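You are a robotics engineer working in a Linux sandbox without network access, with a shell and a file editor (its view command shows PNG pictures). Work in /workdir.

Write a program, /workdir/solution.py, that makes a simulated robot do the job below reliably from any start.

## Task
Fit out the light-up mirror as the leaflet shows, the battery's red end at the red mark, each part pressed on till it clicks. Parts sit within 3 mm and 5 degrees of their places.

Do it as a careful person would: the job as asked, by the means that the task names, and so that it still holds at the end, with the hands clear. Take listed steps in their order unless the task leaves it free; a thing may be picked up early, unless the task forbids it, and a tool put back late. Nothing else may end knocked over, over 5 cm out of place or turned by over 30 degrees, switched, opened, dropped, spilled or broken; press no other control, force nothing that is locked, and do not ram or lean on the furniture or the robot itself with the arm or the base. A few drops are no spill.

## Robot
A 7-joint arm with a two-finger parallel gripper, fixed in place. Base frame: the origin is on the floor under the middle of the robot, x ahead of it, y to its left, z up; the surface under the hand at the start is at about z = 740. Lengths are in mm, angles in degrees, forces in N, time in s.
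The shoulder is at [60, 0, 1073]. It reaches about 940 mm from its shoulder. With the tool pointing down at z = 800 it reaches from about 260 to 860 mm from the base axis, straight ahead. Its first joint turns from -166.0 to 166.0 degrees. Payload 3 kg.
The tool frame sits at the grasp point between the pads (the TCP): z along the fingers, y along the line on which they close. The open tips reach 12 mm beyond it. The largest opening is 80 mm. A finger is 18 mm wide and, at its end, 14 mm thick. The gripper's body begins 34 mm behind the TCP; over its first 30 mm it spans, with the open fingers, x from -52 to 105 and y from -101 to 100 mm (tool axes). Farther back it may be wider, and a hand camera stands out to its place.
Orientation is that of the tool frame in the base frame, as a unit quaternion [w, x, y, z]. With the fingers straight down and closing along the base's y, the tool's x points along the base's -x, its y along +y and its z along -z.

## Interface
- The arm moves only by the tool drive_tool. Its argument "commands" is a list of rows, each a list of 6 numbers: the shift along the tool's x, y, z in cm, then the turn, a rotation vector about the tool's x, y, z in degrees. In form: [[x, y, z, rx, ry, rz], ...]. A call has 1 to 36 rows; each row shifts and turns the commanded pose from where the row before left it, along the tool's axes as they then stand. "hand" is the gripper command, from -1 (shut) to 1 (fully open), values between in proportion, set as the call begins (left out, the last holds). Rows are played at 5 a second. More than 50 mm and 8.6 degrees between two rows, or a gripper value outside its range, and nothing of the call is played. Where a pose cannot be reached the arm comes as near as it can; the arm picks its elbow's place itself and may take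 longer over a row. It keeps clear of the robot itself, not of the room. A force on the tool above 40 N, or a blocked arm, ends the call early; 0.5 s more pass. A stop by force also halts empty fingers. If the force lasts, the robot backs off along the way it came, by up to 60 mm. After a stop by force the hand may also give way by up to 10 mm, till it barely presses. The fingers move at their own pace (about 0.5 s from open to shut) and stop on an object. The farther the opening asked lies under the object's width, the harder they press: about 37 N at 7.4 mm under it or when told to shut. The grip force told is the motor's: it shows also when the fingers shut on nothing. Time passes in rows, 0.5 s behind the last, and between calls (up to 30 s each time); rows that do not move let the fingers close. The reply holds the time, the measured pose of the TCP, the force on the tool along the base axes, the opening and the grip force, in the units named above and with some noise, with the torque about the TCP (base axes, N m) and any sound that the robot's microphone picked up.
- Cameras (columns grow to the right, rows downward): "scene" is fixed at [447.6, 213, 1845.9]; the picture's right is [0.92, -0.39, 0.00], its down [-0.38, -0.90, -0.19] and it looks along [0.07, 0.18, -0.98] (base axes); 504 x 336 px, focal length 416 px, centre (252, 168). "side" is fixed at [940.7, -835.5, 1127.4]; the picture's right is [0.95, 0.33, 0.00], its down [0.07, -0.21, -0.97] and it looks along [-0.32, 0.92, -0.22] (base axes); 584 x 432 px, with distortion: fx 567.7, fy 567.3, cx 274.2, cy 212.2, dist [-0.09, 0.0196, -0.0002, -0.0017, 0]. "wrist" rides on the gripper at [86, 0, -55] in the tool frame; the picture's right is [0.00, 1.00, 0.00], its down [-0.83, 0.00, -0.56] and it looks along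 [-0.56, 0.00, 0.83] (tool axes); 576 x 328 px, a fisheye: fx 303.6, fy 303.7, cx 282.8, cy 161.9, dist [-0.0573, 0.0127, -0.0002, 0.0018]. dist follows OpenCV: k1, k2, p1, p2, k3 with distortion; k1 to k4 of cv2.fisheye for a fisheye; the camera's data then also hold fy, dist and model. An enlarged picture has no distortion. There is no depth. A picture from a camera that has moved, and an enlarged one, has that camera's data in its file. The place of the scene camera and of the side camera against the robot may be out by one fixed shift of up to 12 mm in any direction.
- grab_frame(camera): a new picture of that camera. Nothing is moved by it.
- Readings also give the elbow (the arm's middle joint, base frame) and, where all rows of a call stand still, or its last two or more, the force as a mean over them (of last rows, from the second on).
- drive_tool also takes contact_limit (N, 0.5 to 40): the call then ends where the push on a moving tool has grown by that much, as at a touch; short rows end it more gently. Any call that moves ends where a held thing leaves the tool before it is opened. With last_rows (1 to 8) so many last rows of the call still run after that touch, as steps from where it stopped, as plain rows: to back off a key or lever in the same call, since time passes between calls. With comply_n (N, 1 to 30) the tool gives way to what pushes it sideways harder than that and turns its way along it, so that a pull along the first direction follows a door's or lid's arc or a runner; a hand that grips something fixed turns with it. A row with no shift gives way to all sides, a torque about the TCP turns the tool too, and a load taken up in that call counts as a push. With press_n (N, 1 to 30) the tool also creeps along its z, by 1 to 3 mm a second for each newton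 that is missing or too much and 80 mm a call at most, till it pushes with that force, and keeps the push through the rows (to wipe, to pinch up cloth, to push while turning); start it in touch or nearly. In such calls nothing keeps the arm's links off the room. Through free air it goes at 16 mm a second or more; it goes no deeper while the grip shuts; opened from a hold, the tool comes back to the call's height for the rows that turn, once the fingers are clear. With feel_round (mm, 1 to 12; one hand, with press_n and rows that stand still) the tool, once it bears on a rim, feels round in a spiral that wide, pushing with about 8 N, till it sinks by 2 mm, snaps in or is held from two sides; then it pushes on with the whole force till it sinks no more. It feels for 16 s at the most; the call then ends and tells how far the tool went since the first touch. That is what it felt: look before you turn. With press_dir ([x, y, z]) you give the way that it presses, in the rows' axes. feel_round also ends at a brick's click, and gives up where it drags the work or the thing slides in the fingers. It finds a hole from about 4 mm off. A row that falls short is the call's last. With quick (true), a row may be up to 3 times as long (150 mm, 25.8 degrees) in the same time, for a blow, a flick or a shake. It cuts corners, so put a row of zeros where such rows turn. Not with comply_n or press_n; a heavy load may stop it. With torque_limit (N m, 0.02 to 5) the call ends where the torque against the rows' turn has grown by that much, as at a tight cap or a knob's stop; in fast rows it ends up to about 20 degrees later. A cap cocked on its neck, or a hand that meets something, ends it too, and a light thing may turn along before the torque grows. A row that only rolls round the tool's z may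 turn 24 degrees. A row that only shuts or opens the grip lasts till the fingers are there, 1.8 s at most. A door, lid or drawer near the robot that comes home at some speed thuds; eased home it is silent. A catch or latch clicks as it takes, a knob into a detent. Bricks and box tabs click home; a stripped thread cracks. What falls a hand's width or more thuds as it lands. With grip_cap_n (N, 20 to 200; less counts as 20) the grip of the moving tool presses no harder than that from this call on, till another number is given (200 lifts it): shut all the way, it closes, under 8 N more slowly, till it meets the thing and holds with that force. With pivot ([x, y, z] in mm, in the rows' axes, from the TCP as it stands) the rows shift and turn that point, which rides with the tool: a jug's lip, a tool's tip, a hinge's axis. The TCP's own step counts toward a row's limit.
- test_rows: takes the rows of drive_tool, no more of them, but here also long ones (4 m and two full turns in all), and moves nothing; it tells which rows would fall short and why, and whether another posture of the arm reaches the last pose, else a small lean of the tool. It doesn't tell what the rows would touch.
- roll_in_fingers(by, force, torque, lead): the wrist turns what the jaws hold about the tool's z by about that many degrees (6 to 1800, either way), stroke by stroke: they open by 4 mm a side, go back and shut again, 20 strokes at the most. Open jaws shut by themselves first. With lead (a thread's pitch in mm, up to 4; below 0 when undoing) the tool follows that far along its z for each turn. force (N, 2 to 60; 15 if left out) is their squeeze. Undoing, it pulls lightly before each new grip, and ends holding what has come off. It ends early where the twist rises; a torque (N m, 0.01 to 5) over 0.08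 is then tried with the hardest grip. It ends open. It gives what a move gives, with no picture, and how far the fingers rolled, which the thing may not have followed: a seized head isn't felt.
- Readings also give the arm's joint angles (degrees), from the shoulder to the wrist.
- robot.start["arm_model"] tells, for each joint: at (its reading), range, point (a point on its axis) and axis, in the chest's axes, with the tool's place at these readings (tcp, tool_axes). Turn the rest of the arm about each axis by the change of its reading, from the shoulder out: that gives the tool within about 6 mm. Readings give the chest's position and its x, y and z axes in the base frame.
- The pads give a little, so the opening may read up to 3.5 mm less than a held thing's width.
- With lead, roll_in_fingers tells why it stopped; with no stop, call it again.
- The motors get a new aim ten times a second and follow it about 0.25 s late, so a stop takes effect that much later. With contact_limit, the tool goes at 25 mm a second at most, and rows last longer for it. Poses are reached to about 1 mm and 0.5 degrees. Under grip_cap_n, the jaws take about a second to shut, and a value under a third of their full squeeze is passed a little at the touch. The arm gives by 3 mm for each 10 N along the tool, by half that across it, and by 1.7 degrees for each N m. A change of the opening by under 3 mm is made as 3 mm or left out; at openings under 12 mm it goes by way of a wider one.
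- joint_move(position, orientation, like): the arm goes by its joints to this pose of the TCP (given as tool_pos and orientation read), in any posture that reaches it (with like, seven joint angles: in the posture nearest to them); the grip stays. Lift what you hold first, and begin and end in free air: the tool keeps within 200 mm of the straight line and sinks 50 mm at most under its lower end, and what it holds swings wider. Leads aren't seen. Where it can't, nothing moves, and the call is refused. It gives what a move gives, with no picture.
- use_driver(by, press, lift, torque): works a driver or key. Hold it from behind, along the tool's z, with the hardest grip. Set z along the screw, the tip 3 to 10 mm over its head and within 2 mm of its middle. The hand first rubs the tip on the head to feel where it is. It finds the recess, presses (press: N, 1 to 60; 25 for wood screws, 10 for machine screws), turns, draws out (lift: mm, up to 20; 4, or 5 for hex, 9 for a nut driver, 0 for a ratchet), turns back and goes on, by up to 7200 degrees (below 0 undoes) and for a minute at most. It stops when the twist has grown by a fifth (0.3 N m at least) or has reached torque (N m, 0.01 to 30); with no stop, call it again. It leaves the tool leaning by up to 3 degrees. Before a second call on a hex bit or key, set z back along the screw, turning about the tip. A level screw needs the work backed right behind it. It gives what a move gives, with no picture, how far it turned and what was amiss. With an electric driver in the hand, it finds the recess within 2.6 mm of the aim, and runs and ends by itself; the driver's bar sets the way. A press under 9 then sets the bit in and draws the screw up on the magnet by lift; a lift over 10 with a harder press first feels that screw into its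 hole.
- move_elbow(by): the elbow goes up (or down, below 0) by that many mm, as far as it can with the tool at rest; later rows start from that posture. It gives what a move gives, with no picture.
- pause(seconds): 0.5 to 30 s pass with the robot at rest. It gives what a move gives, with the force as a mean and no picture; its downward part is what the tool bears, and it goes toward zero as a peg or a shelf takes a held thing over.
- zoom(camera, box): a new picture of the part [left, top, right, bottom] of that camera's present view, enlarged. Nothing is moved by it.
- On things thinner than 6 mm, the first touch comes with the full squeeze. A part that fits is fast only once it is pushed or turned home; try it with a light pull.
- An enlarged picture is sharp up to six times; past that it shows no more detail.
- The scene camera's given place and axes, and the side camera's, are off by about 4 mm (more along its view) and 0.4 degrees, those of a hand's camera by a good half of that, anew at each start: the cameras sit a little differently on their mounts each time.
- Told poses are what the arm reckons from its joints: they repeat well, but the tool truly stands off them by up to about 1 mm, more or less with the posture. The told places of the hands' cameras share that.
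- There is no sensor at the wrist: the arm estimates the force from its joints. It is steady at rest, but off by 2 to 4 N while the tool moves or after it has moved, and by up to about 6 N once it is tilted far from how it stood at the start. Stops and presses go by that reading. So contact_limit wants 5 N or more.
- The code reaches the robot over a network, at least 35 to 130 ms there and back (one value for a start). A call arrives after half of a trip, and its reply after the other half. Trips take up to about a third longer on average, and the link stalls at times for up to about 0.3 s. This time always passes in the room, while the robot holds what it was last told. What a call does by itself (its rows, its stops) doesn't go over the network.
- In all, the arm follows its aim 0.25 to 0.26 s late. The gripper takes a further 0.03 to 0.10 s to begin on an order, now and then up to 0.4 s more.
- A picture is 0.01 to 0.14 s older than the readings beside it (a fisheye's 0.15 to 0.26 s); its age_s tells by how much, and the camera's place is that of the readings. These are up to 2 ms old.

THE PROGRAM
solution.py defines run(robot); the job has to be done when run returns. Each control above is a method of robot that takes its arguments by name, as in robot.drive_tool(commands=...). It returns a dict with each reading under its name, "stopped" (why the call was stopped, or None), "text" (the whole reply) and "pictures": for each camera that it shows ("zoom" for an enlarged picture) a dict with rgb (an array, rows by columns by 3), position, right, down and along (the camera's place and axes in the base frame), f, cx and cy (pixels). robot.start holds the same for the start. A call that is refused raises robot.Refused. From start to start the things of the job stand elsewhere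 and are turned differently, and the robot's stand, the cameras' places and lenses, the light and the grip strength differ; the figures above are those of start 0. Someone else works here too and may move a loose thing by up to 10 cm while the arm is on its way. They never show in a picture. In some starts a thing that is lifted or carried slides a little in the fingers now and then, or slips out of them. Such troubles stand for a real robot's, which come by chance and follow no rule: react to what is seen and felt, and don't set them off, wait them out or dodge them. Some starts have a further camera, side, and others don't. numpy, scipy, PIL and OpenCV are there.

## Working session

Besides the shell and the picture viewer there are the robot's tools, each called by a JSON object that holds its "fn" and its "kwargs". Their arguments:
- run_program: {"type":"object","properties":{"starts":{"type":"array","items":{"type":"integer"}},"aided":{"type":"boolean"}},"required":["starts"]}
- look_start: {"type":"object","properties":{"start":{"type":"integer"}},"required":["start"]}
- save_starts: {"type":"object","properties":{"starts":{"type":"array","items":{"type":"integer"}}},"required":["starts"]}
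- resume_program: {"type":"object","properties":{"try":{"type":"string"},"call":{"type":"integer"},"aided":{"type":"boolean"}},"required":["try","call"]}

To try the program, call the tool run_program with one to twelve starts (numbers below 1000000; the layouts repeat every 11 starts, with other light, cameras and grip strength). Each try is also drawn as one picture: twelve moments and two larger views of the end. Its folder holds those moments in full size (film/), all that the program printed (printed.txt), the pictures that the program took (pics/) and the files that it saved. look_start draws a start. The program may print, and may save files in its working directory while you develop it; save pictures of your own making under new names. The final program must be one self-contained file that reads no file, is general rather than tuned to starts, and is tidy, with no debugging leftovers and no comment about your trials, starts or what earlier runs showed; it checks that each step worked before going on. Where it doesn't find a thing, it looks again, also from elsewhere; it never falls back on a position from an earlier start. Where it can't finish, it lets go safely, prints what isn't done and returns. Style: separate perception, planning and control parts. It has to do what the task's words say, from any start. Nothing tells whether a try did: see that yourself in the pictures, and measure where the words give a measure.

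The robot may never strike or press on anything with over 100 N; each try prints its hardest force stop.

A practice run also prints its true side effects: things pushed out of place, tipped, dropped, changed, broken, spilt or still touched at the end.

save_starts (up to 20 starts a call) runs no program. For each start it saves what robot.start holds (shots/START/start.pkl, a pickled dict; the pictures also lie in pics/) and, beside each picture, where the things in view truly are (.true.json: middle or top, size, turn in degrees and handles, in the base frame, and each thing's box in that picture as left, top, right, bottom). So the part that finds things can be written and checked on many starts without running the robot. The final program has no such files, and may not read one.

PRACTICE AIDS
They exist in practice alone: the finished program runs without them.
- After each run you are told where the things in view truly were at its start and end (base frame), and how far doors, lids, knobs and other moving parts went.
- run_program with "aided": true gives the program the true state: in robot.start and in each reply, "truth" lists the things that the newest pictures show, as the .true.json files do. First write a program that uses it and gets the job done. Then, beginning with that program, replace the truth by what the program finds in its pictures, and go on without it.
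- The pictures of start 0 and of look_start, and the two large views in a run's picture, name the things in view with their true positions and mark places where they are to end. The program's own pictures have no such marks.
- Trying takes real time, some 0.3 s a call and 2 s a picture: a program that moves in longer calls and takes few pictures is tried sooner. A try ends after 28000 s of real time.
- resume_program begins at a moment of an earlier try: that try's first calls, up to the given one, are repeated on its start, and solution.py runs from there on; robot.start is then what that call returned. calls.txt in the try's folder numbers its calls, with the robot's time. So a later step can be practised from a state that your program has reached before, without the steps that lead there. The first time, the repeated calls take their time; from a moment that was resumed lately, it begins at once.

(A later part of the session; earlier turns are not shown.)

```bash
cd /workdir && cat src/0*.py src/10_geometry.py src/20_models.py 2>/dev/null
```

```text
"""Fits out the light-up mirror in the leaflet's order: lamps, globes, battery, cover, button, knob.

Sections: geometry, models of the things, perception, planning, control, and the job itself.
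Lengths are in mm, angles in degrees (joint angles in radians), forces in N, poses are 4 x 4.
"""
from contextlib import suppress
from copy import copy
from dataclasses import dataclass, field, replace
from functools import cache

import cv2
import numpy as np
from scipy import ndimage, optimize
from scipy.spatial import ConvexHull, QhullError
from scipy.spatial.transform import Rotation, Slerp

# ======================================================================================
# Geometry
# ======================================================================================

X, Y, Z = np.eye(3)


def unit(v):
    v = np.asarray(v, float)
    return v / np.maximum(np.linalg.norm(v, axis=-1, keepdims=True), 1e-12)


def wrap(angle):
    return (angle + 180) % 360 - 180


def pose(axes=np.eye(3), origin=(0, 0, 0)):
    T = np.eye(4)
    T[:3, :3], T[:3, 3] = axes, origin
    return T


def shift(*origin):
    return pose(origin=origin)


def turn(axis, angle):
    return pose(Rotation.from_rotvec(axis * np.radians(angle)).as_matrix())


def screw(x):
    """The pose of a shift x[:3] and a rotation vector x[3:]."""
    return pose(Rotation.from_rotvec(np.radians(x[3:])).as_matrix(), x[:3])


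def flat(x, y, z, yaw=0.0):
    """A level pose."""
    c, s = np.cos(np.radians(yaw)), np.sin(np.radians(yaw))
    return np.array([[c, -s, 0, x], [s, c, 0, y], [0, 0, 1, z], [0, 0, 0, 1.0]])


def inverse(T):
    return pose(T[:3, :3].T, -T[:3, :3].T @ T[:3, 3])


def apply(T, points):
    return np.asarray(points, float) @ T[:3, :3].T + T[:3, 3]


def raised(T, height):
    return shift(0, 0, height) @ T


def bearing(v):
    return np.degrees(np.arctan2(v[..., 1], v[..., 0]))


def heading(angle):
    angle = np.radians(angle)
    return np.stack([np.cos(angle), np.sin(angle), 0 * angle], -1)


def angle_between(A, B):
    return np.degrees(np.arccos(np.clip((np.trace(A[:3, :3].T @ B[:3, :3]) - 1) / 2, -1, 1)))


def tool_pose(origin, yaw, pitch=0.0, roll=0.0):
    """Fingers down; the camera's side faces yaw, pitch lowers that side, roll lowers one finger."""
    angles = np.stack(np.broadcast_arrays(yaw, pitch, roll + 180), -1)
    T = np.tile(np.eye(4), (*angles.shape[:-1], 1, 1))
    T[..., :3, :3], T[..., :3, 3] = Rotation.from_euler("ZYX", angles, degrees=True).as_matrix(), origin
    return T


def yaw_of(tool):
    return bearing(tool[..., :3, 0])


def pitch_of(tool):
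    return np.degrees(np.arctan2(-tool[..., 2, 0], np.linalg.norm(tool[..., 2, 1:3], axis=-1) * -np.sign(tool[..., 2, 2])))


def roll_of(tool):
    return np.degrees(np.arctan2(-tool[..., 2, 1], -tool[..., 2, 2]))


def lattice(*axes):
    """Every combination of the axes' values, one in each row."""
    return np.stack(np.meshgrid(*axes, indexing="ij"), -1).reshape(-1, len(axes))


def spaced(low, high, step):
    return np.linspace(low, high, int(np.ceil(abs(high - low) / step)) + 1)


# ======================================================================================
# Models of the things and of the hand
# ======================================================================================

TABLE_TOP = 740.0
REACH = 1020.0   # from the base's axis; no part lies farther out
TALL = 330.0     # nothing on the table is taller

# Colour classes, as bits, so that a surface can allow several.
WOOD, WHITE, PINK, DARK, YELLOW, BLUE, RED = (1 << bit for bit in range(7))
GLARE, ANY = WHITE | YELLOW, 127


class Lathe:
    """A solid of revolution about z, from smooth runs of (radius, height) with their colours."""

    def __init__(self, *runs):
        profile, normals, paints = [], [], []
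        for run, paint in runs:
            run = np.array(run, float)
            length = np.r_[0, np.cumsum(np.linalg.norm(np.diff(run, axis=0), axis=1))]
            at = spaced(0, length[-1], 1.2)
            profile.append(np.stack([np.interp(at, length, column) for column in run.T], 1))
            normals.append(unit(np.gradient(profile[-1], axis=0))[:, ::-1] * [1, -1])
            paints += [paint] * len(at)
        self.creases = np.cumsum([len(run) for run in profile])[:-1] - 1
        profile, normals = np.vstack(profile), np.vstack(normals)
        self.radial = heading(np.linspace(0, 360, 73))
        self.mesh = profile[:, None, :1] * self.radial + profile[:, None, 1:] * Z
        self.mesh_normals = normals[:, None, :1] * self.radial + normals[:, None, 1:] * Z
        self.points, self.normals = self.mesh.reshape(-1, 3), self.mesh_normals.reshape(-1, 3)
        self.paints = np.repeat(paints, 73)
        self.areas = np.repeat(profile[:, 0], 73) * 0.1
        self.hull = self.points[ConvexHull(self.points).vertices]
        self.low = profile[:, 1].min() - 1
        corners = np.vstack([profile, profile[::-1] * [-1, 1]]) + [30, -self.low]
        section = cv2.fillPoly(np.zeros((600, 600), np.uint8), [np.rint(corners * 10).astype(np.int32)], 1)
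        self.section = cv2.erode(section, np.ones((5, 5)))[:, 300:] > 0

    def contains(self, points):
        row = np.clip((points[..., 2] - self.low) * 10, 0, 599).astype(int)
        column = np.clip(np.hypot(points[..., 0], points[..., 1]) * 10, 0, 299).astype(int)
        return self.section[row, column]

    def edges(self, eye):
        """Points on the outline and the creases seen from the eye, and their tangents."""
        facing = ((eye - self.mesh) * self.mesh_normals).sum(-1)
        smooth = np.setdiff1d(np.arange(len(facing) - 1), self.creases)
        points, tangents = [], []
        for a, b in ((np.s_[:, :-1], np.s_[:, 1:]), (smooth, smooth + 1)):
            flips = facing[a] * facing[b] < 0
            w = (facing[a][flips] / (facing[a][flips] - facing[b][flips]))[:, None]
            points.append(self.mesh[a][flips] * (1 - w) + self.mesh[b][flips] * w)
            normals = self.mesh_normals[a][flips] * (1 - w) + self.mesh_normals[b][flips] * w
            tangents.append(np.cross(normals, eye - points[-1]))
        for i in self.creases:
            seen = (np.maximum(facing[i], facing[i + 1]) > 0)[:-1:2]
            points.append(self.mesh[i, :-1:2][seen])
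            tangents.append(np.cross(Z, self.radial[:-1:2][seen]))
        points, tangents = np.vstack(points), unit(np.vstack(tangents))
        sight = points[:, None] + unit(eye - points)[:, None] * np.arange(0.6, 45, 1.2)[:, None]
        seen = ~self.contains(sight).any(1)
        return points[seen], tangents[seen]


class Block:
    """A box between two corners; with no height it is a rectangle drawn on a surface."""

    def __init__(self, low, high, paint=lambda points: ANY, step=1.5):
        bounds = np.array([low, high], float).T
        self.hull = lattice(*bounds)
        ticks = [spaced(*pair, step) for pair in bounds]
        points, normals, lines = [], [], []
        for i, j, k in ((0, 1, 2), (1, 2, 0), (2, 0, 1)):
            for side in (0, 1):
                points.append(lattice(*[[bounds[n, side]] if n == i else ticks[n] for n in range(3)]))
                normals += [np.eye(3)[i] * (2 * side - 1)] * len(points[-1])
                for other in (0, 1) if low[2] < high[2] else (1,) if j == 2 else (0, 1):
                    if low[2] == high[2] and i == 2 and side == 0:
                        continue
                    for along in ticks[k][1:-1]:
                        point = np.empty(3)
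                        point[[i, j, k]] = bounds[i, side], bounds[j, other], along
                        lines.append([point, np.eye(3)[k], normals[-1], np.eye(3)[j] * (2 * other - 1)])
        self.points, self.normals, self.lines = np.vstack(points), np.array(normals), np.array(lines)
        self.paints = np.broadcast_to(paint(self.points), len(self.points))
        self.areas = np.full(len(self.points), step ** 2)

    def edges(self, eye):
        points, tangents = self.lines[:, 0], self.lines[:, 1]
        seen = (np.einsum("ik,ijk->ij", eye - points, self.lines[:, 2:]) > 0).any(1)
        return points[seen], tangents[seen]


def arc(radius, centre, first, last):
    return (np.array(centre) + radius * heading(np.linspace(first, last, 40))[:, :2]).tolist()


def faceted(profile, paint):
    """Runs for a Lathe with a crease at every corner of the profile."""
    return [(pair, paint) for pair in zip(profile, profile[1:])]


def slab(length, width, height, paint=lambda points: ANY, step=1.5):
    return Block((-length / 2, -width / 2, 0), (length / 2, width / 2, height), paint, step)


def resting(shape, *turns):
    """The pose of a shape that is turned and then stands on z = 0, its middle over the origin."""
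    T = np.linalg.multi_dot([np.eye(4), np.eye(4), *turns])
    middle = apply(T, (shape.hull.min(0) + shape.hull.max(0)) / 2)
    return shift(-middle[0], -middle[1], -apply(T, shape.hull)[:, 2].min()) @ T


@dataclass(eq=False)
class Kind:
    """A sort of thing. Its z points up once it is fitted."""
    name: str
    shape: object
    colour: int               # its main colour class
    breadth: tuple            # least and greatest radius of that colour's patch, seen from above
    rests: list               # ways it lies on a level surface, the most usual ones first
    usual: int = 2            # how many of these a view from afar has to tell apart
    grip: float = 0.0         # height on its z at which the pads take it
    seats: list = field(default_factory=list)   # its places, in the frame's axes
    spins: tuple = tuple(range(0, 360, 15))     # turns about its z that leave it the same
    entry: float = 0.0        # how far over its place it first meets the frame
    head: object = None       # what shows of it once it is fitted, if not all of it
    telltale: tuple = None    # if its top (1) or underside (-1) alone has marks: which, and how far out in x and y

    def __post_init__(self):
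        self.head = self.head or self.shape
        self.rests = [resting(self.shape, *turns) for turns in self.rests]
        self.size = np.ptp(self.shape.hull, axis=0)
        self.middle = self.shape.hull.min(0) + self.size / 2
        self.round = isinstance(self.shape, Lathe)
        widest = self.shape.hull[np.abs(self.shape.hull[:, 1]) > 0.49 * self.size[1], 2]
        self.waist = (widest.min() + widest.max()) / 2


UPRIGHT, INVERTED, LYING = [], [turn(X, 180)], [turn(Y, 90)]
ON_A_SIDE = [[turn(X, 90)], [turn(X, -90)]]
SOCKETS = [(-116, 100), (-39, 100), (39, 100), (116, 100), (-116, 27), (116, 27), (-116, -46), (116, -46)]
BAY, ON_PIN, DIM_PIN, RED_MARK = (0, -100), (-105, -100), (105, -100), (42, -100)
DECK = 26.0   # height of the frame's top
METAL = ANY & ~YELLOW

LAMP_PIN = faceted([(0, -10), (3.35, -10), (4.35, -9), (4.35, 0)], METAL)
LAMP_HEAD = [*faceted([(4.35, 0), (8, 0), (8, 5.1)], WHITE | PINK | DARK),
             ([(7.9, 5.1), *arc(3.4, (4.5, 14.8), 0, 90), (0, 18.2)], YELLOW)]
LAMP = Kind(
    "lamp", Lathe(*LAMP_PIN, *LAMP_HEAD), YELLOW, (4, 11.5), [LYING, INVERTED], grip=14.5,
    seats=[(*at, DECK + 12) for at in SOCKETS], entry=10, head=Lathe(*LAMP_HEAD))
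GLOBE = Kind(
    "globe",
    Lathe(*faceted([(11.9, -16), (11.9, -25), (12.9, -26), (15.3, -26)], WHITE | DARK | PINK),
          ([(15.3, -26), *arc(19.5, (0, 0), -38.3, 90)], WHITE)),
    WHITE, (12, 24), [[turn(Y, tilt)] for tilt in (85.3, 0, 157, 125)], usual=3, grip=0,
    seats=[(*at, DECK + 26) for at in SOCKETS], entry=30)
GLOBE.rests = [raised(rest, -1.0 * (rest[2, 2] < 0.9)) for rest in GLOBE.rests]   # it lies on a facet
BATTERY = Kind(
    "battery", slab(53.5, 27.6, 22, lambda points: np.where(points[:, 0] > 16.7, RED, BLUE | DARK | WHITE)),
    BLUE, (6, 22), [UPRIGHT, *ON_A_SIDE, INVERTED], grip=22, seats=[(*BAY, DECK - 9)], spins=(0,), entry=9,
    head=Block((-26.75, -13.8, 9), (26.75, 13.8, 22)), telltale=(1, 13, 9))
COVER = Kind(
    "cover", slab(61, 35, 17.7, lambda points: DARK | WHITE),
    DARK, (8, 26), [UPRIGHT, *ON_A_SIDE, INVERTED], grip=16, seats=[(*BAY, DECK)], spins=(0, 180), entry=14,
    telltale=(-1, 25, 12))
BUTTON = Kind(
    "button", Lathe(*faceted([(0, 0), (9, 0), (9, 13), (8, 14), (0, 14)], DARK)),
    DARK, (5, 13), [UPRIGHT, LYING, INVERTED], grip=14, seats=[(*ON_PIN, DECK)], entry=10, telltale=(-1, 4.5, 4.5))
KNOB = Kind(
    "knob", Lathe(*faceted([(0, 0), (11.85, 0), (11.85, 14.8), (10.7, 16), (0, 16)], YELLOW)),
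    YELLOW, (7, 17), [UPRIGHT, LYING, INVERTED], grip=16, seats=[(*DIM_PIN, DECK)], entry=12, telltale=(-1, 5.5, 5.5))
PARTS = [LAMP, GLOBE, BATTERY, COVER, BUTTON, KNOB]


def frame_paint(points):
    to_socket = np.linalg.norm(points[:, None, :2] - np.array(SOCKETS), axis=-1).min(1)
    inner = (np.abs(points[:, :2] - [0, -20]) < [135, 105]).all(1)
    return np.where(inner | (to_socket < 25), ANY, WHITE | PINK)


FRAME = Kind("frame", slab(296, 266, DECK, frame_paint, 2.5), ANY & ~WOOD, (90, 170), [UPRIGHT], spins=(0, 90, 180, 270))
RACK = Kind("rack", slab(172, 88, 15, lambda points: DARK, 2.5), DARK, (30, 55), [UPRIGHT], spins=(0, 180))
LEAFLET = Kind("leaflet", slab(420, 297, 0, lambda points: ANY & ~WOOD, 2.5), ANY & ~WOOD, (55, 220),
               [[turn(X, 60)]], spins=(0,))

SOCKET = Lathe(*faceted([(11.5, 0), (11.5, 11), (10.5, 12), (5.75, 12), (4.75, 11), (4.75, 0)], YELLOW))
FITTINGS = [(SOCKET, shift(*at, DECK)) for at in SOCKETS] + [
    (Lathe(*faceted([(3, 0), (3, height - 1), (2, height), (0, height)], METAL)), shift(*at, DECK))
    for at, height in ((ON_PIN, 10), (DIM_PIN, 12))]
MARKINGS = [(slab(176, 138, 0), shift(0, 3, DECK + 0.4)), (slab(170, 132, 0), shift(0, 3, DECK + 1.2)),
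            (slab(55.2, 29.5, 0), shift(*BAY, DECK - 0.4)), (slab(9.6, 17.6, 0), shift(*RED_MARK, DECK))]


@dataclass(eq=False)
class Thing:
    kind: Kind
    pose: np.ndarray

    @property
    def middle(self):
        return apply(self.pose, self.kind.middle)

    @property
    def solid(self):
        return self.kind.shape, self.pose

    @property
    def hull(self):
        return apply(self.pose, self.kind.shape.hull)

    @property
    def rest(self):
        """Which of its kind's ways of lying it is in."""
        axes = slice(2, 3) if self.kind.round else slice(0, 3)
        return int(np.argmin([np.linalg.norm((rest - self.pose)[2, axes]) for rest in self.kind.rests]))

    @property
    def floor(self):
        """The height of the surface that it lies on."""
        return self.pose[2, 3] - self.kind.rests[self.rest][2, 3]

    @property
    def stands_round(self):
        return self.kind.round and abs(self.pose[2, 2]) > 0.97

    def settled(self, floor):
        """The thing as it comes to rest on a level floor."""
        lying = self.kind.rests[self.rest]
        rolls = self.kind.round and not self.stands_round
        ahead = self.pose[:3, 2] if rolls else (self.pose @ inverse(lying))[:3, 0]
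        return Thing(self.kind, flat(*self.middle[:2], floor, bearing(ahead)) @ lying)


def overlap(part, other):
    return np.linalg.norm(part.middle - other.middle) < 0.42 * (part.kind.size.min() + other.kind.size.min())


@dataclass
class Layout:
    """What is known of the table and the things on it."""
    table: np.ndarray
    frame: Thing = None
    rack: Thing = None
    leaflet: Thing = None
    clutter: np.ndarray = field(default_factory=lambda: np.empty((0, 3)))
    loose: list = field(default_factory=list)
    fitted: list = field(default_factory=list)   # (kind, seat) of each part that has clicked home

    def empty_seats(self, kind):
        return [seat for seat in kind.seats if (kind, seat) not in self.fitted]

    def lying(self, kind):
        return [part for part in self.loose if part.kind is kind]

    def forget(self, parts):
        """Drops the loose parts that were thought to lie where these do."""
        self.loose = [other for other in self.loose if not any(overlap(part, other) for part in parts)]

    def seated(self, kind, seat):
        return Thing(kind, self.frame.pose @ shift(*seat))

    def on_frame(self):
        """The fitted parts that show, as solids in the frame's axes."""
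        return list({seat[:2]: (kind.head, shift(*seat)) for kind, seat in self.fitted}.values())

    def inset(self, points):
        """How far points lie inside the table's edge."""
        sides = ConvexHull(self.table[:, :2]).equations
        return -(points[..., :2] @ sides[:, :2].T + sides[:, 2]).max(-1)


PAD_CENTRE = 3.0   # along the tool's z
FINGER = Block((-9, 0, -34), (9, 14, 12), step=3.5).points
GRIPPER_BODY = np.vstack([
    Block((-20, -101, -50), (20, 101, -34), step=9).points,
    Block((-31, -101, -107), (31, 101, -50), step=14).points,
    Block((-52, -30, -84), (-20, 30, -46), step=8).points,
    Block((20, -15, -100), (100, 15, -72), step=10).points,
    apply(shift(86, 0, -57.6) @ turn(Y, -34), Block((-13, -13, -24), (13, 13, 0), step=6.5).points),
    Block((-44, -40, -160), (44, 40, -107), step=14).points,
    Block((-88, -25, -140), (88, 25, -112), step=12).points])


def fingers(gap):
    """Points on each of the two fingers, in the tool's axes."""
    x, y, z = FINGER.T
    return [np.c_[x, side * (gap / 2 + y * np.interp(z, [-24, 12], [26 / 14, 1])), z] for side in (-1, 1)]


def hand(gap):
    return np.vstack([*fingers(gap), GRIPPER_BODY])
```

```bash
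cd /workdir && cat src/31_camera.py src/32_edges.py src/33_survey.py
```

```text
# ======================================================================================
# Perception
# ======================================================================================


class Camera:
    """A picture with the place and the lens it was taken with."""

    def __init__(self, data):
        self.rgb = data["rgb"]
        axes = Rotation.from_matrix(np.array([data["right"], data["down"], data["along"]]).T)
        self.pose = pose(axes.as_matrix(), data["position"])
        self.focal = np.array([data["f"], data.get("fy", data["f"])], float)
        self.centre = np.array([data["cx"], data["cy"]], float)
        self.fisheye = data["dist"] if data.get("model") == "fisheye" else None
        self._tone = None

    @property
    def eye(self):
        return self.pose[:3, 3]

    @property
    def size(self):
        return np.array(self.rgb.shape[1::-1])

    @property
    def tone(self):
        if self._tone is None:
            self._tone = cv2.GaussianBlur(self.rgb.astype(np.float32), (0, 0), 0.8)
        return self._tone

    def depth(self, points):
        return (points - self.eye) @ self.pose[:3, 2]

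    def scale_at(self, points):
        """Pixels per mm."""
        return self.focal[0] / self.depth(points)

    def project(self, points):
        local = (np.asarray(points, float) - self.eye) @ self.pose[:3, :3]
        if self.fisheye is None:
            return local[..., :2] / np.maximum(local[..., 2:], 1) * self.focal + self.centre
        off_axis = np.arctan2(np.linalg.norm(local[..., :2], axis=-1), local[..., 2])
        bent = off_axis * np.polyval([*self.fisheye[::-1], 1], off_axis ** 2)
        return unit(local[..., :2]) * bent[..., None] * self.focal + self.centre

    def hit(self, pixels, height):
        """Where the rays of pixels meet a level plane (pictures without distortion)."""
        xy = (np.asarray(pixels, float) - self.centre) / self.focal
        rays = xy @ self.pose[:3, :2].T + self.pose[:3, 2]
        return self.eye + rays * ((height - self.eye[2]) / np.minimum(rays[..., 2:], -1e-3))

    def shows(self, points, border=4):
        pixels = self.project(points)
        return ((pixels > border) & (pixels < self.size - border)).all(-1) & (self.depth(points) > 10)


def sample(image, pixels):
    """The image's values at pixel positions; pixel centres lie at halves."""
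    where = (pixels.reshape(len(pixels), -1, 2) - 0.5).astype(np.float32)
    values = cv2.remap(image, where, None, cv2.INTER_LINEAR, borderMode=cv2.BORDER_REPLICATE)
    return values.reshape(pixels.shape[:-1] + image.shape[2:])


def stitch(whole, tiles, zoom):
    """One large picture from enlarged parts of a camera's view, matched in exposure."""
    large = copy(whole)
    large.focal, large.centre, large._tone = whole.focal * zoom, whole.centre * zoom, None
    size = np.rint(whole.size * zoom).astype(int)
    large.rgb = cv2.resize(whole.rgb, tuple(size), interpolation=cv2.INTER_LINEAR)
    for tile in tiles:
        scale = large.focal / tile.focal
        offset = large.centre - 0.5 - (tile.centre - 0.5) * scale
        warp = np.c_[np.diag(scale), offset]
        pixels = lattice(*[np.linspace(4, n - 4, 40) for n in tile.size])
        there = sample(whole.tone, (pixels * scale + offset) / zoom)
        gain = np.median((there + 1) / (sample(tile.tone, pixels) + 1), axis=0)
        matched = (tile.rgb * gain).clip(0, 255).astype(np.uint8)
        cv2.warpAffine(matched, warp, tuple(size), large.rgb, cv2.INTER_LINEAR, cv2.BORDER_TRANSPARENT)
    return large


def silhouette(camera, points):
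    """The convex outline of points in the picture."""
    return cv2.convexHull(np.rint(camera.project(points) - 0.5).clip(-9999, 9999).astype(np.int32))


def visible_edges(camera, solids, blockers=()):
    """The solids' edges that the picture shows; each solid is a shape and its pose.

    Solids hide those behind them, and blockers (clouds of points) hide everything.
    """
    width, height = camera.size
    hidden = np.zeros((height, width), np.uint8)
    for cloud in blockers:
        outline = silhouette(camera, cloud[camera.depth(cloud) > 5])
        cv2.polylines(cv2.fillConvexPoly(hidden, outline, 1), [outline], True, 1, 9)
    found = [np.empty((0, 6))]
    for shape, T in sorted(solids, key=lambda solid: draw_order(camera, *solid)):
        hull = apply(T, shape.hull)
        if isinstance(shape, Lathe) and not camera.shows(hull).any():
            continue
        points, tangents = shape.edges(apply(inverse(T), camera.eye))
        edges = np.hstack([apply(T, points), tangents @ T[:3, :3].T])
        edges = edges[camera.shows(edges[:, :3])]
        columns, rows = camera.project(edges[:, :3]).astype(int).T
        found.append(edges[hidden[rows, columns] == 0])
        if np.ptp(shape.hull[:, 2]) > 0 and (camera.depth(hull) > 5).all():
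            cv2.fillConvexPoly(hidden, silhouette(camera, hull), 1)
    return np.hsplit(np.vstack(found), 2)


def draw_order(camera, shape, T):
    """Near things first, then what is drawn on the frame, then the frame's body."""
    layer = 2 if shape is FRAME.shape else int(np.ptp(shape.hull[:, 2]) == 0)
    return layer, np.linalg.norm(apply(T, shape.hull.mean(0)) - camera.eye)


class Probe:
    """The picture's contrast across a model's edges, up to reach pixels on either side."""

    def __init__(self, camera, points, tangents, reach):
        self.pixels = camera.project(points)
        along = unit(camera.project(points + 0.1 * tangents) - self.pixels)
        self.across, self.reach = along[:, ::-1] * [1, -1], int(reach) + 2
        steps = np.arange(-self.reach - 1, self.reach + 2)[:, None, None]
        where = (self.pixels[:, None, None] + self.across[:, None, None] * steps
                 + along[:, None, None] * np.array([-1.5, 0, 1.5])[:, None])
        profile = sample(camera.tone, where).mean(2)
        self.slope = np.linalg.norm(profile[:, 2:] - profile[:, :-2], axis=-1)
        self.contrast = self.slope / (profile[:, 1:-1].mean(-1) + 25)

    def normal_part(self, rates):
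        return np.einsum("ik,ikd->id", self.across, rates)

    def votes(self, offsets, blur):
        """For each row of offsets, how much edge lies there."""
        strength = self.contrast / (self.contrast + 0.15)
        strength -= ndimage.minimum_filter1d(strength, 9, axis=1)
        strength = ndimage.maximum_filter1d(strength, 2 * int(blur) + 1, axis=1)
        strength = ndimage.gaussian_filter1d(strength, 0.6 * blur, axis=1)
        strength[:, [0, -1]] = strength.mean()
        columns = np.rint(offsets + self.reach).astype(int).clip(0, 2 * self.reach)
        return strength[np.arange(len(strength)), columns].sum(1)

    def nearest(self):
        """The offset of the nearest clear edge at each point, and that edge's contrast."""
        slope, rows = self.slope, np.arange(len(self.slope))
        peaks = (slope[:, 1:-1] >= slope[:, :-2]) & (slope[:, 1:-1] > slope[:, 2:])
        contrast, offsets = self.contrast[:, 1:-1] * peaks, np.arange(1 - self.reach, self.reach)
        best = (contrast / (contrast + 0.15) * np.exp(-0.5 * (offsets / (0.35 * self.reach)) ** 2)).argmax(1)
        before, at, after = (slope[rows, best + k] for k in range(3))
        fraction = 0.5 * (before - after) / np.minimum(before - 2 * at + after, -1e-6)
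        return offsets[best] + fraction.clip(-1, 1), contrast[rows, best]


def likeliest(tried):
    """Of pairs of a finding and its quality, the best."""
    return max(tried, key=lambda entry: entry[1], default=(None, 0))


def robust_step(jacobian, offsets, contrast, span):
    """The change that brings a model's edges onto the picture's."""
    change = np.zeros(jacobian.shape[1])
    for _ in range(8):
        weights = (contrast / (contrast + 0.1)) ** 2 / (1 + (offsets - jacobian @ change) ** 2)
        change = np.linalg.solve((jacobian.T * weights) @ jacobian + np.diag(4 / span ** 2),
                                 (jacobian.T * weights) @ offsets)
    return change


def edge_rates(camera, solids, motion, x, blockers):
    """The visible edges after motion(x), their tangents, and how fast their pixels move with x."""
    moved = motion(x)
    points, tangents = visible_edges(camera, [(shape, moved @ T) for shape, T in solids], blockers)
    nudged = [camera.project(apply(motion(x + step) @ inverse(moved), points)) for step in 0.02 * np.eye(len(x))]
    return points, tangents, (np.stack(nudged, -1) - camera.project(points)[..., None]) / 0.02


def fit_edges(camera, solids, motion, span, blockers=(), rounds=3):
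    """Finds how solids have moved: the x, each within its span, for which motion(x) fits best.

    Returns x and its quality, the share of the visible edges that the picture bears out.
    """
    span = np.array(span, float)
    x, quality, count = np.zeros(len(span)), 0.0, {2: 21, 3: 13, 4: 9, 5: 7, 6: 5}[len(span)]
    grid = lattice(*[np.linspace(-1, 1, count)] * len(span))
    for stage in range(rounds + 2):
        points, tangents, rates = edge_rates(camera, solids, motion, x, blockers)
        if len(points) < 12:
            return x, 0.0
        if stage < rounds:
            points, tangents, rates = (rows[::len(rates) // 500 + 1] for rows in (points, tangents, rates))
            window = span * 0.4 ** stage
            reach = np.percentile((np.linalg.norm(rates, axis=1) * window).sum(1), 80)
            probe = Probe(camera, points, tangents, np.clip(reach, 4, 120))
            jacobian = probe.normal_part(rates)
            blur = max(1.0, np.median(np.abs(jacobian * window).sum(1)) / (count - 1))
            x = x + window * grid[probe.votes((grid * window) @ jacobian.T, blur).argmax()]
        else:
            probe = Probe(camera, points, tangents, 4)
            jacobian, (offsets, contrast) = probe.normal_part(rates), probe.nearest()
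            change = robust_step(jacobian, offsets, contrast, span)
            tolerance = np.clip(0.3 * camera.scale_at(points), 1.6, 2.2)
            x, quality = x + change, np.mean((np.abs(offsets - jacobian @ change) < tolerance) & (contrast > 0.05))
    return x, quality


def tempered(x, jacobian, spread):
    """Draws x towards zero in the ways that edges tell poorly; a clear change loosens that pull."""
    information, believed = 64 * jacobian.T @ jacobian / max(len(jacobian), 1), 0 * x
    for _ in range(4):
        variance = spread ** 2 * (1 + np.mean((believed / spread) ** 2))
        believed = np.linalg.solve(information + np.diag(1 / variance), information @ x)
    return believed


def track(camera, solids, motion, spread, starts, blockers):
    """Like fit_edges for solids that are usually off by the spread, and now and then near one of the starts."""
    def fit(start, rounds):
        x, quality = fit_edges(camera, solids, lambda x: motion(start + x), 4 * spread, blockers, rounds)
        return start + x, quality

    spread = np.array(spread, float)
    x, quality = fit(0 * spread, 3)
    if quality < 0.75:
        other, better = likeliest(fit(start, 2) for start in starts)
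        x = other if better > quality + 0.08 else x
    x, quality = fit(x, 2)
    points, tangents, rates = edge_rates(camera, solids, motion, x, blockers)
    if len(points):
        x = tempered(x, Probe(camera, points, tangents, 1).normal_part(rates) / camera.scale_at(points)[:, None], spread)
    return x, quality


def sliding(thing):
    """A thing's motion on its surface: a shift and, unless it makes no difference, a turn."""
    centre = shift(*thing.middle)
    return lambda x: centre @ flat(x[0], x[1], 0, *x[2:]) @ inverse(centre)


def solids_of(thing, fitted=()):
    """The solids that a thing shows; for the frame, with the parts fitted to it."""
    if thing.kind is not FRAME:
        return [thing.solid]
    return [thing.solid] + [(shape, thing.pose @ T) for shape, T in [*FITTINGS, *MARKINGS, *fitted]]


def locate(camera, thing, reach, swing, blockers=(), fitted=(), rounds=3):
    """The thing where its edges are seen, within reach and swing of where it is thought to be."""
    span = [reach, reach] if thing.stands_round else [reach, reach, swing]
    x, quality = fit_edges(camera, solids_of(thing, fitted), sliding(thing), span, blockers, rounds)
    return Thing(thing.kind, sliding(thing)(x) @ thing.pose), quality


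def filled(mask):
    return ndimage.binary_fill_holes(mask)


def opened(mask, size):
    return cv2.morphologyEx(mask.astype(np.uint8), cv2.MORPH_OPEN, np.ones((size, size))) > 0


def widened(mask, size):
    return cv2.dilate(mask.astype(np.uint8), np.ones((2 * int(size) + 1,) * 2)) > 0


def find_table(camera):
    """Points all over the table, which is the hull of the large warm-coloured areas."""
    red, _, blue = np.moveaxis(np.log(camera.tone + 8), -1, 0)
    warm = cv2.threshold(np.clip((red - blue) * 250, 0, 255).astype(np.uint8), 0, 1, cv2.THRESH_OTSU)[1]
    labels, _ = ndimage.label(opened(warm, 5))
    areas = np.bincount(labels.ravel(), minlength=2)[1:]
    wood = np.isin(labels, 1 + np.flatnonzero(areas >= 0.25 * areas.max()))
    top = cv2.fillConvexPoly(np.zeros_like(warm), cv2.convexHull(cv2.findNonZero(wood.astype(np.uint8))), 1)
    return camera.hit(np.argwhere(top[::3, ::3])[:, ::-1] * 3 + 0.5, TABLE_TOP)


class View:
    """A picture of the table from above, sorted into colour classes by comparison with the wood."""

    def __init__(self, camera, table, blockers=()):
        self.camera = camera
        self.scale = camera.scale_at(camera.hit(camera.size / 2, TABLE_TOP))
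        self.table = self.cover(table).astype(np.uint8)
        self.clear = self.table > 0
        for cloud in blockers:
            self.clear &= ~self.cover(cloud)
        red, green, blue = np.moveaxis(np.log(camera.tone + 8), -1, 0)
        wood = np.abs(red - blue - np.percentile((red - blue)[self.clear], 80)) < 0.2
        u, v, light = (band - np.median(band[wood & self.clear]) for band in (red - green, green - blue, green))
        self.redness, self.warmth = u - 0.55 * v, u + v
        self.classes = np.select(
            [self.redness > 0.25, (v - 1.8 * u > 0.22) & (v > -0.12), u + v < -0.85, u + v > -0.29,
             (camera.tone[..., :2] > 235).all(-1), light > 0.28],
            [RED, YELLOW, BLUE, WOOD, GLARE, WHITE], DARK).astype(np.uint8)

    def cover(self, points):
        """The pixels that a convex cloud of points covers."""
        mask, points = np.zeros(self.camera.size[::-1], np.uint8), points[self.camera.depth(points) > 20]
        return (cv2.fillConvexPoly(mask, silhouette(self.camera, points), 1) if len(points) else mask) > 0

    def at(self, points, image=None):
        """The classes seen at points, or another image's values; 0 outside the picture."""
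        image = self.classes if image is None else image
        pixels = np.floor(self.camera.project(points)).astype(int)
        inside = pixels.clip(0, self.camera.size - 1)
        return image[inside[..., 1], inside[..., 0]] * (inside == pixels).all(-1)

    def learn_frame(self, frame):
        """Sets the tints of the frame and its glass apart from white and dark, so that parts on them stand out."""
        area = self.cover(frame.hull)
        pale, dark = area & (self.classes == WHITE), area & (self.classes == DARK)
        if pale.any():
            redness, warmth = (cv2.GaussianBlur(tint, (0, 0), 1.5) for tint in (self.redness, self.warmth))
            self.classes[pale & (redness > np.median(redness[pale]) - 0.035)] = PINK
            self.classes[dark & (warmth > np.median(warmth[pale]) + 0.015)] = PINK

    def patches(self, kind, allowed):
        """Pixels at the middles of patches that have the kind's colour and breadth."""
        mask = cv2.morphologyEx((self.classes & kind.colour > 0).astype(np.uint8), cv2.MORPH_CLOSE, np.ones((3, 3)))
        mask = (filled(mask & self.table) if kind.breadth[1] > 20 else mask) & allowed
        coarse = max(1, int(kind.breadth[0] * self.scale / 5))
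        radius = cv2.distanceTransform(np.pad(mask[::coarse, ::coarse], 1).astype(np.uint8), cv2.DIST_L2, 5)
        radius = radius[1:-1, 1:-1] * coarse / self.scale
        spread = kind.breadth[0] * self.scale / coarse
        smooth = cv2.GaussianBlur(radius, (0, 0), spread)
        peaks = (smooth == ndimage.maximum_filter(smooth, 2 * int(spread) + 3))
        return np.argwhere(peaks & (radius > kind.breadth[0]) & (radius < kind.breadth[1]))[:, ::-1] * coarse + 0.5

    def likeness(self, thing, shifts):
        """How well the colours in and round the thing match it, for each of the shifts."""
        shape, camera = thing.kind.shape, self.camera
        facing = (unit(apply(inverse(thing.pose), camera.eye) - shape.points) * shape.normals).sum(1)
        area = np.cumsum(shape.areas * facing.clip(0) * (facing > 0.25) * (shape.paints != ANY))
        chosen = np.searchsorted(area, (np.arange(151) + 0.5) / 151 * area[-1])
        seen = self.at(apply(thing.pose, shape.points[chosen]) + shifts[:, None])
        inside = np.where(seen == 0, 0.7, seen & shape.paints[chosen] > 0).mean(1)
        outline = camera.project(apply(thing.pose, shape.hull[::len(shape.hull) // 150 + 1]))
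        outline = outline[ConvexHull(outline).vertices]
        outline = np.vstack([outline, outline[:1]])
        length = np.r_[0, np.cumsum(np.linalg.norm(np.diff(outline, axis=0), axis=1))]
        ring = np.stack([np.interp(np.linspace(0, length[-1], 60), length, line) for line in outline.T], 1)
        ring += unit(ring - ring.mean(0)) * self.scale * (2 + 0.04 * thing.kind.size.max())
        ring = camera.hit(ring, thing.middle[2]) + shifts[:, None]
        spill = (self.at(ring) & thing.kind.colour > 0) & (self.at(ring, self.table) > 0)
        return inside - 0.6 * spill.mean(1)

    def match(self, kind, rest, spot, yaws):
        """The best likeness of the kind lying near the spot, and the thing that gives it."""
        reach, swing = 0.35 * kind.size.max(), 180 / len(yaws)
        for _ in range(3):
            shifts = lattice(*[np.linspace(-reach, reach, 7)] * 2, [0])
            scores = np.array([self.likeness(Thing(kind, flat(*spot, yaw) @ rest), shifts) for yaw in yaws])
            row, column = np.unravel_index(scores.argmax(), scores.shape)
            spot, yaw = spot + shifts[column], yaws[row]
            yaws = yaw + swing * np.linspace(-1, 1, 5) if len(yaws) > 1 else yaws
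            reach, swing = reach / 3, swing / 2
        return scores.max(), Thing(kind, flat(*spot, yaw) @ rest)

    def candidates(self, kind, allowed, surface=lambda pixel: TABLE_TOP):
        """Where the kind seems to lie, likeliest first."""
        found = []
        for pixel in self.patches(kind, allowed):
            for rest in kind.rests[:kind.usual]:
                floor = surface(pixel)
                spot = np.r_[self.camera.hit(pixel, floor + apply(rest, kind.middle)[2])[:2], floor]
                period = 180 if len(kind.spins) in (2, 4) else 360
                yaws = [0] if Thing(kind, rest).stands_round else np.arange(0, period, period / 16)
                found.append(self.match(kind, rest, spot, yaws))
        return sorted(found, key=lambda entry: -entry[0])


def find_frame(view, fitted):
    """The frame, told from its likenesses and turned the right way by its edges; else None."""
    tried = []
    for _, rough in view.candidates(FRAME, view.clear)[:3]:
        for spin in FRAME.spins:
            tried.append(locate(view.camera, Thing(FRAME, rough.pose @ turn(Z, spin)), 24, 8, fitted=fitted, rounds=4))
    frame, quality = likeliest(tried)
    return frame if quality > 0.45 else None


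def find_rack(view, allowed):
    for likeness, rough in view.candidates(RACK, allowed)[:1]:
        if likeness > 0.7:
            return locate(view.camera, rough, 8, 5)[0]
    return None


def find_leaflet(view, allowed):
    """The leaning sheet whose foot, laid along a side of the largest pale patch, covers it best."""
    labels, count = ndimage.label(opened(filled((view.classes != WOOD) & allowed), int(50 * view.scale)))
    if not count:
        return None
    patch = labels == 1 + np.argmax(ndimage.sum(view.classes == WHITE, labels, range(1, count + 1)))
    outline = cv2.convexHull(cv2.findNonZero(patch.astype(np.uint8)))
    corners = view.camera.hit(cv2.approxPolyDP(outline, 8 * view.scale, True)[:, 0], TABLE_TOP)
    tried = []
    for a, b in zip(corners, np.roll(corners, 1, axis=0)):
        yaw = bearing(b - a) + 180 * (np.cross(b - a, corners.mean(0) - a)[2] < 0)
        for along in np.linspace(-0.5, 0.5, 5) * (LEAFLET.size[0] - np.linalg.norm(b - a)):
            sheet = Thing(LEAFLET, flat(*(a + b) / 2, yaw) @ shift(along, 0, 0) @ LEAFLET.rests[0])
            sheet.pose = shift(*sheet.middle - apply(sheet.pose, [0, -LEAFLET.size[1] / 2, 0])) @ sheet.pose
            sheet.pose[2, 3] = TABLE_TOP + LEAFLET.rests[0][2, 3]
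            covered = view.cover(sheet.hull) & allowed
            tried.append((sheet, (covered & patch).sum() / (covered | patch).sum()))
    sheet, share = likeliest(tried)
    return locate(view.camera, sheet, 30, 6, rounds=4)[0] if share > 0.55 else None


def floor_under(point, platforms):
    """The height of the frame, its glass or the rack if the point is over one of them, else the table's."""
    return max((T[2, 3] + shape.hull[:, 2].max() for thing in platforms for shape, T in solids_of(thing)
                if isinstance(shape, Block) and (np.abs(apply(inverse(T), point)) < shape.hull.max(0))[:2].all()),
               default=TABLE_TOP)


def reversed_part(part):
    """The part turned end for end about its widest place."""
    centre = shift(*apply(part.pose, Z * part.kind.waist))
    return Thing(part.kind, centre @ turn(Z, 180) @ inverse(centre) @ part.pose)


def either_way(camera, part, reach, swing, blockers=(), rounds=3):
    """Like locate, but a round part that lies on its side may also point the other way."""
    tried = [locate(camera, part, reach, swing, blockers, rounds=rounds)]
    if part.kind.round and not part.stands_round:
        other, quality = locate(camera, reversed_part(tried[0][0]), 3, 15, blockers, rounds=rounds)
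        tried.append((other, quality - 0.04))
    return likeliest(tried)


def find_parts(view, wanted, allowed, platforms, refuted=()):
    """The loose parts in view, at most as many of each kind as are wanted.

    Refuted parts are earlier sightings that a closer look did not bear out.
    """
    def surface(pixel):
        return floor_under(view.camera.hit(pixel, TABLE_TOP + DECK + 10), platforms)

    tried = []
    for kind in PARTS:
        for likeness, rough in view.candidates(kind, allowed, surface) if wanted[kind] else ():
            if likeness > 0.55 and np.linalg.norm(rough.middle[:2]) < REACH:
                part, quality = either_way(view.camera, rough, 3, 12, rounds=2)
                doubt = sum(other.kind is kind and overlap(part, other) for other in refuted)
                tried.append((likeness + 0.7 * quality + 0.2 * (part.rest == 0) - 0.25 * min(doubt, 2), part))
    parts = []
    for score, part in sorted(tried, key=lambda entry: -entry[0]):
        more = sum(other.kind is part.kind for other in parts) < wanted[part.kind]
        if score > 1.05 and more and not any(overlap(part, other) for other in parts):
            parts.append(part)
    return parts


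def find_clutter(view, allowed):
    """Points over whatever else stands on the table; what is broad or runs off it counts as tall."""
    labels, _ = ndimage.label(opened((view.classes != WOOD) & allowed, int(9 * view.scale) + 1))
    at_the_edge = widened(view.table == 0, 20 * view.scale) & opened(labels > 0, int(22 * view.scale))
    broad = np.isin(labels, labels[at_the_edge | opened(labels > 0, int(45 * view.scale))])
    pixels = np.argwhere(labels[::2, ::2]) * 2
    points = view.camera.hit(pixels[:, ::-1], TABLE_TOP)
    return points + np.where(broad[tuple(pixels.T)], TALL, 45)[:, None] * Z


def sight_parts(view, layout, refuted):
    """The loose parts that a view shows; the frame and the rack are searched for those still missing."""
    platforms = [thing for thing in (layout.frame, layout.rack) if thing]
    view.learn_frame(layout.frame)
    allowed = view.clear & ~view.cover(layout.leaflet.hull) if layout.leaflet else view.clear
    raised_area = np.any([view.cover(thing.hull) for thing in platforms], 0)
    wanted = {kind: len(layout.empty_seats(kind)) for kind in PARTS}
    for shape, T in FITTINGS + layout.on_frame():
        allowed = allowed & ~view.cover(apply(layout.frame.pose @ T, shape.hull))
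    parts = find_parts(view, wanted, allowed & ~raised_area, platforms, refuted)
    for part in parts:
        wanted[part.kind] -= 1
    more = find_parts(view, wanted, allowed & raised_area, platforms, refuted)
    return parts + [part for part in more if not any(overlap(part, other) for other in parts)]


def read_layout(view, layout, refuted):
    """Brings the layout up to date with a view of the whole table; False if it shows no frame."""
    frame = find_frame(view, layout.on_frame())
    if frame is None:
        return False
    if layout.frame is None or np.abs(frame.hull - layout.frame.hull).max() > 3:
        layout.frame = frame
    allowed = view.clear & ~view.cover(frame.hull)
    layout.leaflet = find_leaflet(view, allowed) or layout.leaflet
    layout.rack = find_rack(view, allowed) or layout.rack
    layout.loose = sight_parts(view, layout, refuted)
    for thing in (layout.leaflet, layout.rack, *layout.loose, *(layout.seated(*entry) for entry in layout.fitted)):
        allowed = allowed & ~view.cover(thing.hull) if thing else allowed
    layout.clutter = find_clutter(view, ~widened(~allowed, 3 * view.scale))
    return True
```

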